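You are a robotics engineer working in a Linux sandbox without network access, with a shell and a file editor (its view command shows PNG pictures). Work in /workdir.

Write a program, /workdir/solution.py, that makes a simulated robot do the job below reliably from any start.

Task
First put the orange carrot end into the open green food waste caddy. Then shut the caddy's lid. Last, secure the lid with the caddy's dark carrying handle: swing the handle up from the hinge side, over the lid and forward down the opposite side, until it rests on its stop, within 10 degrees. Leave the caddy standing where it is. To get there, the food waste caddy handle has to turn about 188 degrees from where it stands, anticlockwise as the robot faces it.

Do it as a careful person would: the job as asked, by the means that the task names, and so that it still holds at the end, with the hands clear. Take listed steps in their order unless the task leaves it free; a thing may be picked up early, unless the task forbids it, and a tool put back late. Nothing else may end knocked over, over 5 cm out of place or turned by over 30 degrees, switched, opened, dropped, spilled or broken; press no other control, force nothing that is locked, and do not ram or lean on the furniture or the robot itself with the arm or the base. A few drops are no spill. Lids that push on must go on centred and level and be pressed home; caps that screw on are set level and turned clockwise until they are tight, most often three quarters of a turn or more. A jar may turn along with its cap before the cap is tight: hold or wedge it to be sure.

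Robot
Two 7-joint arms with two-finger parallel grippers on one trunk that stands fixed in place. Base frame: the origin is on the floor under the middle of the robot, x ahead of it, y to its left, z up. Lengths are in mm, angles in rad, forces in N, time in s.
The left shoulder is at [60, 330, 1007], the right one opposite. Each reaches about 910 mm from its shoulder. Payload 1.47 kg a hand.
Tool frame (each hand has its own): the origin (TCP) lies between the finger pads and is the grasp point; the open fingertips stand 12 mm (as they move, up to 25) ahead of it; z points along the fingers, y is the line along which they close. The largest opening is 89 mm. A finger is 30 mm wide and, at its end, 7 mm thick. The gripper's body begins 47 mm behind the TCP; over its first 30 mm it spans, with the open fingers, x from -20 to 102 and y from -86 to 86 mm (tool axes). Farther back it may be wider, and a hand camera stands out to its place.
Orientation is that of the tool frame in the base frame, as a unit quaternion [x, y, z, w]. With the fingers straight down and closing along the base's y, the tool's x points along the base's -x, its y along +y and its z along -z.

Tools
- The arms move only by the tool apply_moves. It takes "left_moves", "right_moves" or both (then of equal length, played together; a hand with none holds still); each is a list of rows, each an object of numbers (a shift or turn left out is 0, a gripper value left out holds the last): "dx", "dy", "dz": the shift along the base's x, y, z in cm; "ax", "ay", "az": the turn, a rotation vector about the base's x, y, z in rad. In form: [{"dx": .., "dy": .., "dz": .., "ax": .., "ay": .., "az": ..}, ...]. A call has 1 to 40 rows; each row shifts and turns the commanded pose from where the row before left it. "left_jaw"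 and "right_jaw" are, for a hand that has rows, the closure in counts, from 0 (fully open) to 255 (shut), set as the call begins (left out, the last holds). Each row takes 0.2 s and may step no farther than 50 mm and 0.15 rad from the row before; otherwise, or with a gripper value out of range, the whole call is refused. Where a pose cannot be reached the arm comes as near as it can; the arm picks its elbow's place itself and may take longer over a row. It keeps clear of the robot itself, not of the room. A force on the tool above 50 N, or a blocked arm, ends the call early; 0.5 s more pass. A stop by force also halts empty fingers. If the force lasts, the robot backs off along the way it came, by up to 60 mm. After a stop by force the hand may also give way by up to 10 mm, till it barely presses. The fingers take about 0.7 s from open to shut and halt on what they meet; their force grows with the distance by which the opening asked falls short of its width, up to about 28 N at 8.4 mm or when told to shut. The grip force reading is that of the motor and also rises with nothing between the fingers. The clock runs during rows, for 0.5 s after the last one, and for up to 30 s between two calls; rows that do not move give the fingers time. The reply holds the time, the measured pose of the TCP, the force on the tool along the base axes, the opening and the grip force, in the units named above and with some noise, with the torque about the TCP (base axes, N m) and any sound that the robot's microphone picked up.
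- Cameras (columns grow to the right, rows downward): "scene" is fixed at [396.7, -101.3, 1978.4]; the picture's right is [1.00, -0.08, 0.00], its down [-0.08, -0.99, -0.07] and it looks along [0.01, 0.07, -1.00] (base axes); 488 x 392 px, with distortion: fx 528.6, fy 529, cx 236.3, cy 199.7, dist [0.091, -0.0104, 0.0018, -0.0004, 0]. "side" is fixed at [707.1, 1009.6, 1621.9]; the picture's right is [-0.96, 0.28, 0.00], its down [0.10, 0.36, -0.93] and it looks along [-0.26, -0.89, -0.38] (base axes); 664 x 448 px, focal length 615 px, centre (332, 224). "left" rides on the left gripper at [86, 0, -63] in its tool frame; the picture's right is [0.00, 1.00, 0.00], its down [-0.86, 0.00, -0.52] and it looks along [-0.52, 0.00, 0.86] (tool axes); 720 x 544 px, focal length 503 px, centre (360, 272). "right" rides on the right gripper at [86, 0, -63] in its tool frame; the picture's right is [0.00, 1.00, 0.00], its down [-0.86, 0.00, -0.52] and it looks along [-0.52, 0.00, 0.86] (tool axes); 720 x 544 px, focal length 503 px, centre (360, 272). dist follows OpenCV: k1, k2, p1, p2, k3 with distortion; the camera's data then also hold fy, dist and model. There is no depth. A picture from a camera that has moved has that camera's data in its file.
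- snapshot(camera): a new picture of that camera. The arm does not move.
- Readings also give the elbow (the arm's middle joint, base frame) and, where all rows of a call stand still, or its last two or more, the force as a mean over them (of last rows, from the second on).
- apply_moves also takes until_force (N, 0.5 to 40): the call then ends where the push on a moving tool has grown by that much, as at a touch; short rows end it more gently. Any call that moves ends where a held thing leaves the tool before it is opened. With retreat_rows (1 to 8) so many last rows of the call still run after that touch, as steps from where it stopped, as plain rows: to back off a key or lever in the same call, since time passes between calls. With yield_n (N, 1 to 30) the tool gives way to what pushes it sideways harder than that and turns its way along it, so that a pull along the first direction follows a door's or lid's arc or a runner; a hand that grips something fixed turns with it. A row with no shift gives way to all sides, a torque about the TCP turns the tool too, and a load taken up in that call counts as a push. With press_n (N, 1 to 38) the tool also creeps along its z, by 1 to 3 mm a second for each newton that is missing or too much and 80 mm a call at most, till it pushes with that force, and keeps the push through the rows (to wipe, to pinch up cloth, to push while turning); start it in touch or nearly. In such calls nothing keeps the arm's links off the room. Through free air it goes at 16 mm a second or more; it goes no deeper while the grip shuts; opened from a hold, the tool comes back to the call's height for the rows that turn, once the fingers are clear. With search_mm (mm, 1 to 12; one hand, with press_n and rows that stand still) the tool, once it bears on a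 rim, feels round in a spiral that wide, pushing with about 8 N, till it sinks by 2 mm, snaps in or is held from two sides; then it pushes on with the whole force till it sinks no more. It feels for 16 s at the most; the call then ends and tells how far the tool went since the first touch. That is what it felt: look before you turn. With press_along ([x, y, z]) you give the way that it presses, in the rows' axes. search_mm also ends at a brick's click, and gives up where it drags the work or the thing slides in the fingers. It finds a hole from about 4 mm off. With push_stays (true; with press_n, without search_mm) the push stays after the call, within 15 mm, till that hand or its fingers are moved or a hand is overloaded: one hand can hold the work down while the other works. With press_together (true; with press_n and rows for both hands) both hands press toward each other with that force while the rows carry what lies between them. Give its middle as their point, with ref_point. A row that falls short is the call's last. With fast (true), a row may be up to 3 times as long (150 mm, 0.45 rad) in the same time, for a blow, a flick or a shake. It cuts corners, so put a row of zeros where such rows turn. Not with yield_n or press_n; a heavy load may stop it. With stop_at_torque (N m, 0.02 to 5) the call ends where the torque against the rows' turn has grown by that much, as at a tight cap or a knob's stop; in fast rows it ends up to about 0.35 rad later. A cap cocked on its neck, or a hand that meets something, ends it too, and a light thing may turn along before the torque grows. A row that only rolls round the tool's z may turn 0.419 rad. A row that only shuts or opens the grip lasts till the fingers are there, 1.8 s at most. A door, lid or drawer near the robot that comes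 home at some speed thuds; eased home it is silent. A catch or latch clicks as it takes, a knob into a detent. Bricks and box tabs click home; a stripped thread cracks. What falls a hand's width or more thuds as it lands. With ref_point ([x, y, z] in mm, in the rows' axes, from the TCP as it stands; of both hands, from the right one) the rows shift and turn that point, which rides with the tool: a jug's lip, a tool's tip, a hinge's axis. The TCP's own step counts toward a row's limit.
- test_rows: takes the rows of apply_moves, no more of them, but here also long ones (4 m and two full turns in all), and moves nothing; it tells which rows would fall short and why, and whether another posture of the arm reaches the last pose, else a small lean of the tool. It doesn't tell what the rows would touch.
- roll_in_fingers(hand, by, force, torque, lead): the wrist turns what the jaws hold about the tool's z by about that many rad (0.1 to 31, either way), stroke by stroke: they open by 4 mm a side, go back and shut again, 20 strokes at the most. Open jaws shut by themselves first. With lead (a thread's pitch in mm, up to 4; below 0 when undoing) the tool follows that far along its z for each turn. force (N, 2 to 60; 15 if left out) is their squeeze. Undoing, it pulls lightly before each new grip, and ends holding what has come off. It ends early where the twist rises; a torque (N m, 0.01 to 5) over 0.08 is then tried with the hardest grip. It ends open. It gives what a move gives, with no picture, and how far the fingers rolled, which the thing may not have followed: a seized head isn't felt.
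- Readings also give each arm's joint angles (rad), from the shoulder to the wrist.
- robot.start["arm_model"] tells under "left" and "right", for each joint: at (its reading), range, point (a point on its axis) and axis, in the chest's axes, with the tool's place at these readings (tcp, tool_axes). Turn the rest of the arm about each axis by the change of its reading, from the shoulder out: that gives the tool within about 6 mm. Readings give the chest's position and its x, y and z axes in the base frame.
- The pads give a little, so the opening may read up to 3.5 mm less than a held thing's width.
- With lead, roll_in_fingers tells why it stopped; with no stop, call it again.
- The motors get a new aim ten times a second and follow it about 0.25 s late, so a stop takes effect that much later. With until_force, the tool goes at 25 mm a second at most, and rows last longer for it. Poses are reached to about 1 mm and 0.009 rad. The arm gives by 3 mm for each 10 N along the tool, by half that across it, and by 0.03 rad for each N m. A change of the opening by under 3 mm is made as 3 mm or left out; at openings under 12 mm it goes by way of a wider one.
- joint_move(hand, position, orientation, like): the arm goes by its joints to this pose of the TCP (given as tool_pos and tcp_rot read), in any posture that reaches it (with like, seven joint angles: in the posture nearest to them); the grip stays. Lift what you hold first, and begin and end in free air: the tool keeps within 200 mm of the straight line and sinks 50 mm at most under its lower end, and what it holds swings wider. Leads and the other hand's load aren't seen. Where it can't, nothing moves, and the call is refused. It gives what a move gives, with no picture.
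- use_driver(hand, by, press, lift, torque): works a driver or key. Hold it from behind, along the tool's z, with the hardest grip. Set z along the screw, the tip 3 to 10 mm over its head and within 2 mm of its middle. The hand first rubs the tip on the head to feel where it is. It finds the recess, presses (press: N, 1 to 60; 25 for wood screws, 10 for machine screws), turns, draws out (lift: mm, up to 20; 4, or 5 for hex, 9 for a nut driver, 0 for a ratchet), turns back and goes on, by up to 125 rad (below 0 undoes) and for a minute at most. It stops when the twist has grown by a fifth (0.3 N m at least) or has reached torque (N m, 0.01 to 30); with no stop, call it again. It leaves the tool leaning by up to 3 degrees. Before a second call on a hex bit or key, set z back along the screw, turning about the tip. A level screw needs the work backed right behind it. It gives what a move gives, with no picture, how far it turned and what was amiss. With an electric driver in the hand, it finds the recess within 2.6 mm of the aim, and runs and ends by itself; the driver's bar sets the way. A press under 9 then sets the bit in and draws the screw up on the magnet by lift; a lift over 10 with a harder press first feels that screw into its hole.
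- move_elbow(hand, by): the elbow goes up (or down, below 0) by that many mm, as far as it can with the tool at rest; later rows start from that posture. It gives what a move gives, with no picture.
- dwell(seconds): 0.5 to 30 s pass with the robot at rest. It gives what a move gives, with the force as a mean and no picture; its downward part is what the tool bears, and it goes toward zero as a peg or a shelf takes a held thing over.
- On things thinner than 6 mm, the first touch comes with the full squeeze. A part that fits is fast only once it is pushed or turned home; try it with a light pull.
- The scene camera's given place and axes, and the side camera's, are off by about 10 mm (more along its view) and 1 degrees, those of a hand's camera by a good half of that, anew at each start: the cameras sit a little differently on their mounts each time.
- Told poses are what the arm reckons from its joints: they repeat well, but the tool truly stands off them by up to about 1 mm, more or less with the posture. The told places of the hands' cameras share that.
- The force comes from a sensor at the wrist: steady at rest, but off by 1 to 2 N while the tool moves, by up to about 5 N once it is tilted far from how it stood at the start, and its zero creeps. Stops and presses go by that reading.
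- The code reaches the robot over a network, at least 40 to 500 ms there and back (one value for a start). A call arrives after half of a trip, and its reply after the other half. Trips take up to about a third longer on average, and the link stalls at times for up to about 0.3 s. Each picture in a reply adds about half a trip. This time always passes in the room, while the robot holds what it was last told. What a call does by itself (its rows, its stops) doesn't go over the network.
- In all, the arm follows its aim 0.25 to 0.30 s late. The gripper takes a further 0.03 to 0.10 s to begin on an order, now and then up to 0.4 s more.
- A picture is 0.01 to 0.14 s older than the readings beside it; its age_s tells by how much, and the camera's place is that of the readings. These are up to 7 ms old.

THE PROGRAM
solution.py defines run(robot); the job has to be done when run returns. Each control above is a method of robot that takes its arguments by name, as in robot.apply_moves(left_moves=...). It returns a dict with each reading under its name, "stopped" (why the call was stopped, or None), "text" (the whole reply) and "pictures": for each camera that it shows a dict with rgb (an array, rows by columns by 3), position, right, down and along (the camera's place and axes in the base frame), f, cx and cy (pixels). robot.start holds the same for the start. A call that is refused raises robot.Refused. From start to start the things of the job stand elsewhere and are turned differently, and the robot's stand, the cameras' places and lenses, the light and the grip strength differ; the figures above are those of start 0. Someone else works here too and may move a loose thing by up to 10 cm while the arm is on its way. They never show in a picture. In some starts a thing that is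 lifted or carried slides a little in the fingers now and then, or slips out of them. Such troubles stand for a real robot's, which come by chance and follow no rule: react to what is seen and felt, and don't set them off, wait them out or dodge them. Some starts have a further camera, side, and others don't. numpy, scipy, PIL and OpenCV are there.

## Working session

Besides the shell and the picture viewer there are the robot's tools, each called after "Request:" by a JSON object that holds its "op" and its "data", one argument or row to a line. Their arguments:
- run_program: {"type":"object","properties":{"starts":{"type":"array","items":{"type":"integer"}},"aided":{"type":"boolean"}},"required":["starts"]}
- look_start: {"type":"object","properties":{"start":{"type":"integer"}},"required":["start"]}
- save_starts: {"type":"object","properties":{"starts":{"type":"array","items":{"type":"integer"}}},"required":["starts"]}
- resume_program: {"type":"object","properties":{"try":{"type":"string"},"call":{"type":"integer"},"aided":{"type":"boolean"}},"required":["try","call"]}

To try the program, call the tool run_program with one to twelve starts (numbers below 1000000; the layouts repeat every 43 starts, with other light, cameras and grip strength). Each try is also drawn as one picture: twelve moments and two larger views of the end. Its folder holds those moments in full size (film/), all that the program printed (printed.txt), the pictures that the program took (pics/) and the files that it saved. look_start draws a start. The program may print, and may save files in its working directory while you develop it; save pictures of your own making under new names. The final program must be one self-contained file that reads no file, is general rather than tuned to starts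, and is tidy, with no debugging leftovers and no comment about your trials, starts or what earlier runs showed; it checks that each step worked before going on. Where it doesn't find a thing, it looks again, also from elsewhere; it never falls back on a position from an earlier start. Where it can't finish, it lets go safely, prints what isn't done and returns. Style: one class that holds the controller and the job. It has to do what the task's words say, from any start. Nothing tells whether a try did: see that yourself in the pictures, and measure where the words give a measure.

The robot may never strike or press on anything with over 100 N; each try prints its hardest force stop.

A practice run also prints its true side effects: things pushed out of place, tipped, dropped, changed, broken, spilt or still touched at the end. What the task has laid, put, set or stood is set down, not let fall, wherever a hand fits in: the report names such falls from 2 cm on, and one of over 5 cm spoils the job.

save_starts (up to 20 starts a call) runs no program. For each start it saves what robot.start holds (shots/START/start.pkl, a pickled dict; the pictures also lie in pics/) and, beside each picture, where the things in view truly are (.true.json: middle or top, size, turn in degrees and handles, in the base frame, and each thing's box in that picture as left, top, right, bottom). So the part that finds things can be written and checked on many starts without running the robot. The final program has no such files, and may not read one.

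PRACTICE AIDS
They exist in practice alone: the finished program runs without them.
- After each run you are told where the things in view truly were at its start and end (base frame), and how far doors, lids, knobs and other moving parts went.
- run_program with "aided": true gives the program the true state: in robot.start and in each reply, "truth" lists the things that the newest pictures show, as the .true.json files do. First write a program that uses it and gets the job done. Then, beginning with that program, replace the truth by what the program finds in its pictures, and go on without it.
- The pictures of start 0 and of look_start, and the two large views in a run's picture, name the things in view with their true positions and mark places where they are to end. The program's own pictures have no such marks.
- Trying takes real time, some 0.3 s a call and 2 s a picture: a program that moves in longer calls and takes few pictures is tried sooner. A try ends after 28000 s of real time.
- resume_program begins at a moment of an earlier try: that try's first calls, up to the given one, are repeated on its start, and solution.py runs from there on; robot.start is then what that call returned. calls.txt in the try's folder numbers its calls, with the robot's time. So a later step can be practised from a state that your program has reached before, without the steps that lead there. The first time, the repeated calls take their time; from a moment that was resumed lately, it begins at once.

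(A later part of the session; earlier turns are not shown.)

```bash
cd /workdir && ls && cat build.sh && cat sol_dev.py && wc -l src/*
```

```text
__pycache__
balls.py
build.sh
camerr.pkl
dbg.py
dev.py
job.py
lib.py
m2.py
mont.py
off.py
ov.py
ov2.py
pics
runs
shape.py
shots
sol_dev.py
solution.py
src
start0
summ.py
t.py
tsee.py
view
vis.py
#!/bin/sh
cd /workdir; cat src/*.py > job.py
import sys
sys.path.insert(0,'/workdir')
from dev import run
  178 src/a_head.py
   45 src/b_init.py
  274 src/b_see.py
  323 src/c_plan.py
  280 src/d_job.py
 1100 total
```

```bash
cd /workdir && cat src/a_head.py src/b_init.py
```

```text
"""Put the carrot end into the food waste caddy, shut the lid and swing the handle over it.

Lengths are in mm, angles in rad, forces in N. The caddy's frame has its origin on the counter
under the caddy's middle, x toward the side opposite the hinge, y along the hinge and z up.
"""
from types import SimpleNamespace as Record

import cv2
import numpy as np
from scipy.spatial.transform import Rotation

HANDS, OTHER = ("left", "right"), {"left": "right", "right": "left"}
AHEAD, ASIDE, UP = np.eye(3)
DEGREE = np.pi / 180

# The caddy. Outlines are rounded rectangles: half depth, half width, corner radius.
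BASE, WALL_TOP, RIM = (76.3, 89.3, 33.5), (88.3, 100.7, 33.0), (95.0, 108.0, 41.0)
FLOOR_Z, RIM_UNDER_Z, RIM_Z, WALL_THICKNESS = 4.0, 180.0, 188.0, 3.0
LID_PIVOT, LID = np.array([-95.0, 0.0, 189.0]), (96.0, 107.8, 40.0)
LID_MIDDLE, LID_FACES, TAB = 95.3, (1.3, 11.4), (102.2, 33.0, 3.0)
LID_OPEN, LID_BALANCE = 108 * DEGREE, 85 * DEGREE
HANDLE_PIVOT, HANDLE, STRAP = np.array([0.0, 0.0, 160.0]), (127.0, 116.0, 16.0), (3.0, 7.5)
HANDLE_BACK, HANDLE_BALANCE, HANDLE_STOP = 184 * DEGREE, 90 * DEGREE, -4 * DEGREE
CARROT_WIDTH, CARROT_HEIGHT = 33.0, 24.0
WORKTOP_HEIGHT, CLUTTER_HEIGHT = 900.0, 290.0

# The robot. Capsules are two ends and a radius.
FULL_OPENING, PICK_OPENING, RELEASE_OPENING, CAGE_OPENING = 88.8, 70.0, 43.0, 55.0
CAMERA_PLACE = np.array([86.0, 0.0, -63.0])
CAMERA_AXES = np.array([[0.0, 1.0, 0.0], [-0.857, 0.0, -0.515], [-0.515, 0.0, 0.857]])
MAST = [((-85, 0, 740), (-85, 0, 1700), 40), ((-40, -50, 1730), (-40, 50, 1730), 90)]
ROOM_LOW, ROOM_HIGH = np.array([-260.0, -640.0, 0.0]), np.array([1100.0, 640.0, 1720.0])
PARKED = np.array([-0.35, -0.75, 0.0, 1.85, 0.0, 1.9, 0.0])
FINGER_BALLS = 24

# Least share of green and of orange in a pixel's colour.
GREEN, ORANGE = 0.035, 0.13

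# The parts that swing, and the bounds of each path's parameters.
LID_SWING = Record(name="lid", pivot=LID_PIVOT, corner=(179.5, 96.0, 6.4), steps=12,
                   balance=LID_BALANCE, last=(6 * DEGREE, 30 * DEGREE), rests=False)
HANDLE_SWING = Record(name="handle", pivot=HANDLE_PIVOT, corner=(122.3, 111.3, 0.0), steps=19,
                      balance=HANDLE_BALANCE, last=(HANDLE_STOP, HANDLE_STOP), rests=True)
ANY_TURN = (-4.0, 4.0)
PICK_BOUNDS = [ANY_TURN, (-1.0, 1.0), (0.2, 0.7)]
PUT_BOUNDS = [(-50, 50), (-62, 62), (-0.75, 0.75), (-0.75, 0.75), ANY_TURN] + [(-1, 1)] * 10
PRESS_BOUNDS = [ANY_TURN, (-0.65, 0.65), (-30, 30)]
CAGE_KNOTS = [(-0.2, 1.9), (-0.87, 0.87)] * 3


def dot(a, b):
    return np.einsum("...i,...i->...", a, b)


def length(v):
    return np.sqrt(dot(v, v))


def unit(v):
    return v / (length(v)[..., None] + 1e-12)


def vectors(*parts):
    return np.stack(np.broadcast_arrays(*parts), -1).astype(float)


def turn(vector):
    """Rotation matrices of rotation vectors."""
    return Rotation.from_rotvec(vector.reshape(-1, 3)).as_matrix().reshape(vector.shape + (3,))


def turn_from_to(a, b):
    """The rotation vectors that take the axes a to the axes b."""
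    change = b @ np.swapaxes(a, -1, -2)
    sine = (change[..., [2, 0, 1], [1, 2, 0]] - change[..., [1, 2, 0], [2, 0, 1]]) / 2
    cosine = (np.trace(change, axis1=-2, axis2=-1) - 1) / 2
    return unit(sine) * np.arctan2(length(sine), cosine)[..., None]


def tool_axes(z, y):
    """Tool axes, as columns, with the fingers along z and closing as nearly as can be along y."""
    z, y = np.broadcast_arrays(unit(z), y)
    y = unit(y - z * dot(y, z)[..., None])
    return np.stack([np.cross(y, z), y, z], -1)


def leaning(heading, lean_x, lean_y):
    """Axes of a downward tool that closes across the heading, its tips leant toward x and y."""
    upright = tool_axes(-UP, vectors(-np.sin(heading), np.cos(heading), 0))
    return turn(vectors(lean_y, -lean_x, 0)) @ upright


def placed(point, axes, on_tool):
    """Where the TCP is when a point of the tool lies at the given point."""
    return point - (axes @ on_tool[..., None])[..., 0]


def blend(knots, t):
    """The parabola through three knots (axis 1) at t from 0 to 1."""
    weights = np.stack([(1 - t) * (1 - 2 * t), 4 * t * (1 - t), t * (2 * t - 1)], 1)
    return np.einsum("tk,nk...->nt...", weights, knots)


def swung(angle):
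    """Radial and tangential direction of a part raised by this angle about the caddy's y."""
    return vectors(np.cos(angle), 0, np.sin(angle)), vectors(-np.sin(angle), 0, np.cos(angle))


def outside_box(u, v):
    """Signed distance from a box, given the signed distances from its two pairs of faces."""
    return np.hypot(np.maximum(u, 0), np.maximum(v, 0)) + np.minimum(np.maximum(u, v), 0)


def outside_outline(x, y, outline):
    depth, width, corner = outline
    return outside_box(np.abs(x) - depth + corner, np.abs(y) - width + corner) - corner


def outside_capsule(points, a, b, radius):
    along = b - a
    share = np.clip(dot(points - a, along) / (dot(along, along) + 1e-9), 0, 1)
    return length(points - a - share[..., None] * along) - radius


def fingertip(opening):
    """How far the fingertips stand ahead of the TCP."""
    return np.interp(opening, [0, 33, 55, 70, FULL_OPENING], [25, 24.5, 21.5, 18, 12])


def gripper_balls(opening):
    """Balls that fill the gripper, the fingers first: tool x, y, z, radius and wanted gap."""
    half, tip = opening / 2, fingertip(opening)
    knuckle_y = np.interp(opening, [0, 33, FULL_OPENING], [53, 69, 88])
    knuckle_z = np.interp(opening, [0, 33, FULL_OPENING], [-42, -50, -70])
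    finger = [(x, half + 3.5, tip - back, 3.5, 4) for x in (-12.5, 0, 12.5) for back in (2.5, 9)]
    finger += [(x, half + 6.5, tip - back, 6.5, 4) for x in (-9.5, 9.5) for back in (18, 30, 42)]
    links = [(0, half + 12, tip - 54, 15, 6), (0, (half + knuckle_y) / 2 - 2, knuckle_z + 8, 15, 6),
             (0, knuckle_y - 13, knuckle_z, 16, 6), (0, knuckle_y / 2 + 14, -80, 18, 6),
             (0, 24, -74, 28, 6), (0, 18, -105, 34, 6), (0, 10, -135, 38, 6), (0, 38, -168, 17, 6)]
    mounts = [(-51, 10, z, 10, 6) for z in (-91, -114)]
    mounts += [(x, 5, z, 10, 6) for x, z in ((83, -75), (104, -86), (92, -94))]
    balls = [(x, side * y, z, radius, gap) for group in (finger, links + mounts)
             for side in (-1, 1) for x, y, z, radius, gap in group]
    balls += [(x, 0, z, 8, 6) for x, z in ((45, -120), (58, -111), (71, -102))]
    balls += [(0, 0, z, 41, 8) for z in (-165, -195, -225, -255)]
    return np.array(balls, float)


def caddy_solids(caddy):
    """Corner points of the caddy's convex parts, from its x, y, z, yaw and lid angle."""
    angle = np.linspace(0, np.pi / 2, 7) + np.pi / 2 * np.arange(4)[:, None]
    corners = np.array([[1, 1, 0], [-1, 1, 0], [-1, -1, 0], [1, -1, 0]])[:, None]

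    def ring(outline, z, inset=0):
        depth, width, corner = outline
        centres = corners * [depth - corner, width - corner, 0]
        return (centres + (corner - inset) * vectors(np.cos(angle), np.sin(angle), 0) + z * UP).reshape(-1, 3)

    def slab(outline, low, high):
        return np.vstack([ring(outline, low, 2), ring(outline, low + 2),
                          ring(outline, high - 2), ring(outline, high, 2)])

    raised, turned = turn(-caddy[4] * ASIDE), turn(caddy[3] * UP)
    lid = [slab(LID, *LID_FACES), np.vstack([ring(TAB, 2), ring(TAB, 8)])]
    parts = [slab(RIM, RIM_UNDER_Z, RIM_Z), np.vstack([ring(BASE, 0), ring(WALL_TOP, RIM_UNDER_Z)])]
    parts += [(part + LID_MIDDLE * AHEAD) @ raised.T + LID_PIVOT for part in lid]
    return [part @ turned.T + caddy[:3] for part in parts]


def sample(image, pixels):
    """Values of a one-channel picture between its pixels; NaN outside it."""
    flat = np.clip(pixels, -9, 9999).astype(np.float32).reshape(len(pixels), -1, 2)
    values = cv2.remap(image, flat, None, cv2.INTER_LINEAR, borderValue=np.nan)
    return values.reshape(pixels.shape[:-1])


class CaddyJob:
    """Sees the caddy and the carrot end, plans the arms' ways and does the job."""

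    def __init__(self, robot):
        self.robot, self.state = robot, robot.start
        self.random = np.random.default_rng(0)
        self.arms = {hand: self.read_arm(hand) for hand in HANDS}
        self.fixed_cameras = [name for name in robot.start["pictures"] if name not in HANDS]
        # One estimate holds the caddy's x, y, z, yaw and lid angle and each camera's mounting error.
        cameras = self.fixed_cameras + list(HANDS)
        self.slots = {name: np.arange(6) + 5 + 6 * index for index, name in enumerate(cameras)}
        mount = np.array([9, 9, 14, 0.012, 0.012, 0.012])
        spread = np.concatenate([[1000, 1000, 25, 10, 10]] + [mount * (0.55 if name in HANDS else 1) for name in cameras])
        self.estimate = np.r_[550, 0, WORKTOP_HEIGHT, 0, LID_OPEN, np.zeros(6 * len(cameras))]
        self.covariance = self.first_covariance = np.diag(spread ** 2)
        self.views, self.surveyed, self.false_carrots = [], set(), []
        self.handle, self.carrot, self.grip = HANDLE_BACK, None, None

    @property
    def origin(self):
        return self.estimate[:3]

    @property
    def axes(self):
        return turn(self.estimate[3] * UP)

    @property
    def lid(self):
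        return np.clip(self.estimate[4], 0, LID_OPEN)

    def read_arm(self, hand):
        model, chest = self.robot.start["arm_model"][hand], np.array(self.robot.start["chest position"])
        limits = np.array(model["range"], float)
        easy = limits.copy()
        easy[3], easy[5] = (0.35, 2.85), (-1.3, 2.55)
        return Record(at=np.array(model["at"]), range=limits, easy_range=easy,
                      points=chest + model["point"], directions=unit(np.array(model["axis"], float)),
                      tcp=chest + model["tcp"], axes=np.array(model["tool_axes"], float).T)

    def reading(self, hand, name):
        return np.array(self.state[f"{hand}_{name}"], float)

    def posture(self, hand):
        return self.reading(hand, "joint angles")

    def pose(self, hand):
        return self.reading(hand, "tool_pos"), Rotation.from_quat(self.reading(hand, "tcp_rot")).as_matrix()
```

```bash
cd /workdir && cat src/b_see.py
```

```text
    # ------------------------------------------------------------------ seeing

    def view(self, name, picture):
        """A picture's colour maps together with its camera's data."""
        red, green, blue = np.moveaxis(cv2.GaussianBlur(picture["rgb"].astype(np.float32), (0, 0), 0.7), -1, 0)
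        total, excess = red + green + blue + 30, green - 0.65 * red - 0.35 * blue
        view = Record(name=name, slot=self.slots[name], excess=excess, green=excess / total,
                      orange=(red - green > ORANGE * total) & (green - blue > 0.4 * (red - green)),
                      position=np.array(picture["position"], float),
                      axes=np.array([picture["right"], picture["down"], picture["along"]], float),
                      focal=np.array([picture["f"], picture.get("fy", picture["f"])], float),
                      centre=np.array([picture["cx"], picture["cy"]], float) - 0.5,
                      distortion=np.array(picture.get("dist", np.zeros(5)), float))
        view.green[self.robot_mask(view) > 0] = np.nan
        return view

    def robot_mask(self, view):
        """Where in a picture the arms may hide the caddy."""
        mask = np.zeros(view.green.shape, np.uint8)
        farthest = self.project(view, self.origin + 150 * UP)[1] + 100
        for hand in HANDS:
            place, axes = self.pose(hand)
            gripper = gripper_balls(self.reading(hand, "grip_width"))
            arm, radii = self.arm_balls(hand, *self.forward(hand, self.posture(hand)[None])[2:])
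            pixels, depths = self.project(view, np.vstack([place + gripper[:, :3] @ axes.T, arm[0]]))
            margin = 7 + 2 * np.sqrt(self.covariance[view.slot[0], view.slot[0]])
            for pixel, depth, radius in zip(pixels, depths, np.r_[gripper[:, 3], radii] + margin):
                if radius < depth < farthest and np.abs(pixel).max() < 3000:
                    cv2.circle(mask, pixel.astype(int).tolist(), int(radius * view.focal[0] / depth), 1, -1)
        return mask

    def camera(self, view, error=None):
        """The camera's true place and axes (rows), given its mounting error."""
        error = self.estimate[view.slot] if error is None else error
        return view.position + error[:3] @ view.axes, turn(error[3:]) @ view.axes

    def project(self, view, points, error=None):
        """Pixels and depths of points."""
        position, axes = self.camera(view, error)
        x, y, depth = np.moveaxis((points - position) @ axes.T, -1, 0)
        x, y = x / np.maximum(depth, 1), y / np.maximum(depth, 1)
        k1, k2, p1, p2, k3 = view.distortion
        r = np.minimum(x * x + y * y, 1.5)
        gain = 1 + r * (k1 + r * (k2 + r * k3))
        bent = vectors(x * gain + 2 * p1 * x * y + p2 * (r + 2 * x * x),
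                       y * gain + 2 * p2 * x * y + p1 * (r + 2 * y * y))
        return view.centre + view.focal * bent, depth

    def at_height(self, view, pixels, height):
        """The points at a height that pixels show; NaN where the ray does not get there."""
        position, axes = self.camera(view)
        bent = (np.reshape(pixels, (-1, 1, 2)) - view.centre) / view.focal
        flat = cv2.undistortPoints(bent, np.eye(3), view.distortion)[:, 0]
        rays = vectors(*flat.T, 1) @ axes
        reach = np.where(rays[:, 2] < -0.05, (height - position[2]) / np.minimum(rays[:, 2], -0.05), np.nan)
        return position + reach[:, None] * rays

    def silhouette(self, view, solids, error=None, scale=1):
        """The caddy's mask in a picture, or None where the camera is too close to tell."""
        mask = np.zeros(view.green[::scale, ::scale].shape, np.uint8)
        pixels, depth = self.project(view, np.vstack(solids), error)
        if depth.min() < 30:
            return None
        for part in np.split(pixels, np.cumsum([len(solid) for solid in solids])[:-1]):
            cv2.fillConvexPoly(mask, cv2.convexHull(np.int32(part * 8 / scale)), 1, shift=3)
        return mask

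    def outline(self, view, solids, error):
        """Points on the caddy's outline: the two corners each lies between, its share, its normal."""
        hulls, found, first = [], [], 0
        for solid in solids:
            pixels = self.project(view, solid, error)[0]
            order = cv2.convexHull(pixels.astype(np.float32), returnPoints=False)[:, 0]
            sides = np.roll(pixels[order], -1, 0) - pixels[order]
            hulls.append((order + first, pixels[order], sides, unit(sides[:, ::-1] * [1, -1])))
            first += len(solid)
        for own, (order, corners, sides, normals) in enumerate(hulls):
            ends = np.r_[0, np.cumsum(length(sides))]
            along = np.arange(0, ends[-1], max(5, ends[-1] / 300))
            side = np.searchsorted(ends, along, "right") - 1
            share = (along - ends[side]) / length(sides[side])
            pixels = corners[side] + share[:, None] * sides[side]
            free = np.all((pixels > 4) & (pixels < np.array(view.green.shape[::-1]) - 5), 1)
            for other, (_, other_corners, _, other_normals) in enumerate(hulls):
                if other != own:
                    free &= dot((pixels + 2 * normals[side])[:, None] - other_corners, other_normals).max(1) > 1.5
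            found.append([value[free] for value in (order[side], np.roll(order, -1)[side], share, normals[side])])
        return [np.concatenate(values) for values in zip(*found)]

    def edge_evidence(self, view, values, reach):
        """Normal equations for the caddy and one camera from green edges near the outline, and their fit."""
        solids = caddy_solids(values[:5])
        depth = self.project(view, np.vstack(solids), values[5:])[1]
        if depth.min() < 30:
            return np.zeros((11, 11)), np.zeros(11), 0
        a, b, share, normals = self.outline(view, solids, values[5:])
        if len(a) < 10:
            return np.zeros((11, 11)), np.zeros(11), 0

        def drawn(values):
            corners = np.vstack(caddy_solids(values[:5]))
            return self.project(view, corners[a] + share[:, None] * (corners[b] - corners[a]), values[5:])[0]

        pixels, reach = drawn(values), max(3, reach * view.focal[0] / depth.mean())
        steps = np.array([1, 1, 1, 0.002, 0.002, 1, 1, 1, 0.002, 0.002, 0.002]) / 10
        effect = np.stack([dot(drawn(values + step) - pixels, normals) for step in np.diag(steps)], 1) / steps
        offsets = np.arange(-reach - 4, reach + 4.1, 0.5)
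        across = pixels[:, None] + offsets[:, None] * normals[:, None]
        excess, green = sample(view.excess, across), sample(view.green, across)
        fall = np.nan_to_num(excess[:, 6:-10] - excess[:, 10:-6])
        border = (green[:, 3:-13] > GREEN + 0.005) & (np.maximum(green[:, 14:-2], green[:, 16:]) < GREEN - 0.005)
        offsets, rows = offsets[8:-8], np.arange(len(a))
        peak = (border * fall / (1 + (offsets / reach) ** 2)).argmax(1).clip(2, len(offsets) - 3)
        before, top, after = (fall[rows, peak + shift] for shift in (-2, 0, 2))
        miss = offsets[peak] + np.clip(0.5 * (after - before) / np.maximum(2 * top - before - after, 0.1), -1, 1)
        weight = border[rows, peak] * (top > 3) / (1 + (2.5 * miss / reach) ** 2) / max(1.5, reach / 4) ** 2
        normal, gradient = effect.T @ (effect * weight[:, None]), effect.T @ (weight * miss)
        if view.name in HANDS:  # The arm's own small error differs from picture to picture.
            own = np.diag(np.repeat([0.6, 0.0015], 3) ** -2)
            absorbed = normal[:, 5:] @ np.linalg.inv(own + normal[5:, 5:])
            normal, gradient = normal - absorbed @ normal[5:], gradient - absorbed @ gradient[5:]
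        return normal, gradient, np.sum((weight > 0) * np.exp(-miss ** 2))

    def fit_caddy(self, guess, slack):
        """The estimate fitted to the latest views, or None if it does not explain them."""
        prior, covariance = np.r_[guess, self.estimate[5:]], self.covariance.copy()
        covariance[:5, :5] += np.diag(np.square(slack))
        estimate, trust = prior.copy(), np.linalg.inv(covariance)
        for reach in (60, 45, 32, 22, 15, 10, 7, 5, 3, 2, 2):
            normal, gradient, merit = trust.copy(), trust @ (prior - estimate), 0
            for view in self.views:
                index = np.r_[0:5, view.slot]
                view_normal, view_gradient, edges = self.edge_evidence(view, estimate[index], reach)
                normal[np.ix_(index, index)] += view_normal
                gradient[index] += view_gradient
                merit += edges
            estimate += np.linalg.solve(normal, gradient)

        filled, stray = 0, 0
        for view in self.views:
            mask = self.silhouette(view, caddy_solids(estimate[:5]), estimate[view.slot])
            if mask is None or mask[np.isfinite(view.green)].sum() < 1500:
                continue
            green = cv2.morphologyEx(np.uint8(view.green > GREEN), cv2.MORPH_OPEN, np.ones((3, 3)))
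            labels = cv2.connectedComponents(green)[1]
            near = np.isin(labels, labels[(green & mask) > 0])
            beyond = cv2.distanceTransform(1 - mask, cv2.DIST_L2, 3) > 2 + 0.008 * np.sqrt(mask.sum())
            filled = max(filled, (green & mask).sum() / mask[np.isfinite(view.green)].sum())
            stray = max(stray, (near & beyond).sum() / mask.sum())
        if filled < 0.55 or stray > 0.02:
            return None
        merit -= (estimate - prior) @ trust @ (estimate - prior) / 2 + 10 * abs(estimate[4] - self.lid)
        return Record(estimate=estimate, covariance=np.linalg.inv(normal), merit=merit)

    def search_caddy(self, yaw):
        """The x, y, z, yaw (near this one) and lid angle that best cover what is green, or None."""
        views = [(view, view.green[::4, ::4] > GREEN, view.green[::4, ::4] <= GREEN) for view in self.views]
        views = [(view, green, other) for view, green, other in views if green.sum() > 100]
        if not views:
            return None
        spots = np.vstack([self.at_height(view, 4 * np.median(np.argwhere(green), 0)[::-1], self.origin[2] + 160)
                           for view, green, _ in views])
        if np.isnan(spots).all():
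            return None

        def score(members, _):
            members[:, 3:] = np.clip(members[:, 3:], [yaw - 0.9, 0], [yaw + 0.9, LID_OPEN])
            overlap = -0.08 * np.abs(members[:, 4] - self.lid)
            for index, member in enumerate(members):
                solids = caddy_solids(member)
                for view, green, other in views:
                    mask = self.silhouette(view, solids, scale=4)
                    if mask is not None:
                        trust = 0.25 if view.name in HANDS else 1
                        overlap[index] += trust * (mask & green).sum() / (green.sum() + (mask & other).sum())
            return members, -overlap, overlap

        x, y, _ = np.nanmedian(spots, 0)
        population = self.random.normal([x, y, self.origin[2], yaw, 0], [45, 45, 0, 0.5, 0], (250, 5))
        population[:, 4] = self.random.choice([self.lid, self.lid, 0, LID_OPEN], 250)
        return self.evolve(population, np.array([25, 25, 0, 0.3, 0.1]), score, 5)[0]

    def find_caddy(self, lid=None):
        """Update the caddy from the latest views: near its last place first, else anywhere."""
        guess = np.r_[self.estimate[:4], self.estimate[4] if lid is None else lid]
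        fit = self.covariance[0, 0] < 50 ** 2 and self.fit_caddy(guess, [4, 4, 0, 0.04, 0.05])
        if not fit:
            if not self.surveyed:  # A mistaken first sighting must not linger in the cameras' errors.
                self.estimate[2], self.estimate[5:], self.covariance = WORKTOP_HEIGHT, 0, self.first_covariance
            # Shut, the caddy looks the same from behind, so it is sought near its last heading.
            quarters = (0, 1, 2, 3) if guess[4] > 0.3 else (-0.4, 0.4)
            guesses = [self.search_caddy(guess[3] + quarter * np.pi / 2) for quarter in quarters]
            fits = [self.fit_caddy(rough, [40, 40, 0, 0.3, 0.2]) for rough in guesses if rough is not None]
            fit = max(filter(None, fits), key=lambda fit: fit.merit, default=None)
        if fit:
            self.estimate, self.covariance = fit.estimate, fit.covariance
        return bool(fit)

    def orange_blobs(self, view):
        """For each roundish orange blob of the carrot end's size: its pixel, place and weight."""
        blobs, (rows, columns) = [], view.orange.shape
        orange = cv2.morphologyEx(np.uint8(view.orange), cv2.MORPH_CLOSE, np.ones((3, 3)))
        for contour in cv2.findContours(orange, cv2.RETR_EXTERNAL, cv2.CHAIN_APPROX_SIMPLE)[0]:
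            hull = cv2.convexHull(contour)
            moments, (left, top, width, height) = cv2.moments(hull), cv2.boundingRect(hull)
            if moments["m00"] < 15:
                continue
            pixel = np.array([moments["m10"], moments["m01"]]) / moments["m00"]
            place = self.at_height(view, pixel, self.origin[2] + CARROT_HEIGHT / 2)[0]
            depth = self.project(view, place)[1]
            size = (2 * np.sqrt(moments["m00"] / np.pi) + 0.5) * depth / view.focal[0]
            short, long = sorted(cv2.minAreaRect(hull)[1])
            cut = min(left, top, columns - left - width, rows - top - height) < 2
            if 16 < size < 46 and long < 3 * short:
                whole = size > 29 and long < 1.5 * short and not cut
                blobs.append(Record(view=view, pixel=pixel, place=place, whole=whole,
                                    weight=(1 if whole else 0.01) * (view.focal[0] / depth) ** 2))
        return blobs

    def in_caddy(self, blob):
        """Whether a blob lies on the caddy's floor and is seen through its opening."""
        low, high = ((self.at_height(blob.view, blob.pixel, self.origin[2] + z)[0] - self.origin) @ self.axes
                     for z in (FLOOR_Z + CARROT_HEIGHT / 2, RIM_Z))
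        return outside_outline(*low[:2], BASE) < 0 and outside_outline(*high[:2], RIM) < 0

    def carrot_in_caddy(self):
        return any(self.in_caddy(blob) for view in self.views for blob in self.orange_blobs(view))

    def spot_carrot(self):
        """The carrot end's place on the counter, where the latest views agree best, or None."""
        blobs = [blob for view in self.views for blob in self.orange_blobs(view) if not self.in_caddy(blob)]
        best, best_score = None, 0
        for blob in blobs:
            group = [other for other in blobs if length(other.place - blob.place) < 35]
            place = np.average([other.place for other in group], 0, [other.weight for other in group])
            reach = min(length(place - arm.points[1]) for arm in self.arms.values())
            score = sum(1 if other.whole else 0.4 for other in group) - length(place - self.origin) / 1500
            if self.carrot is not None:
                score += 1.5 * (length(place - self.carrot) < 130)
            if reach < 960 and score > best_score and not any(self.ruled_out(place)):
                best, best_score = place, score
        return best

    def ruled_out(self, place):
        return [length(place - other) < 30 for other in self.false_carrots]

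    def measure_handle(self):
        """The handle's angle, from where its strap shows as a dark band on the green; None if unseen."""
        angles = np.arange(HANDLE_STOP - 12 * DEGREE, HANDLE_BACK + 12 * DEGREE, DEGREE)
        arm = np.arange(30, 110, 4.0)
        bar = np.arange(-98, 100, 4.0)
        radius = np.r_[arm, arm, np.full(len(bar), HANDLE[0])]
        aside = np.r_[np.repeat([-HANDLE[1], HANDLE[1]], len(arm)), bar]
        radial = swung(angles)[0][:, None]
        points = HANDLE_PIVOT + radius[:, None] * radial + aside[:, None] * ASIDE
        runs = np.where((radius < HANDLE[0])[:, None], radial, ASIDE)
        points, runs = self.origin + points @ self.axes.T, runs @ self.axes.T
        evidence = np.zeros(len(angles))
        for view in self.views:
            pixels, depth = self.project(view, points)
            across = unit(self.project(view, points + runs)[0] - pixels)[..., ::-1] * [1, -1]
            flank = across * (13 * view.focal[0] / np.maximum(depth, 30))[..., None]
            strap, left, right = (sample(view.green, pixels + side * flank) for side in (0, -1, 1))
            sides = np.minimum(left, right)
            band = (sides > GREEN) & (strap < 0.5 * sides) & (depth > 30)
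            evidence += band.sum(1)
        evidence = np.convolve(evidence, np.ones(5) / 5, "same")
        peak = np.argmax(evidence)
        rival = evidence[np.abs(angles - angles[peak]) > 20 * DEGREE].max()
        if evidence[peak] < 8 or rival > 0.7 * evidence[peak]:
            return None
        close = np.abs(angles - angles[peak]) < 8 * DEGREE
        return np.average(angles[close], weights=evidence[close])
```

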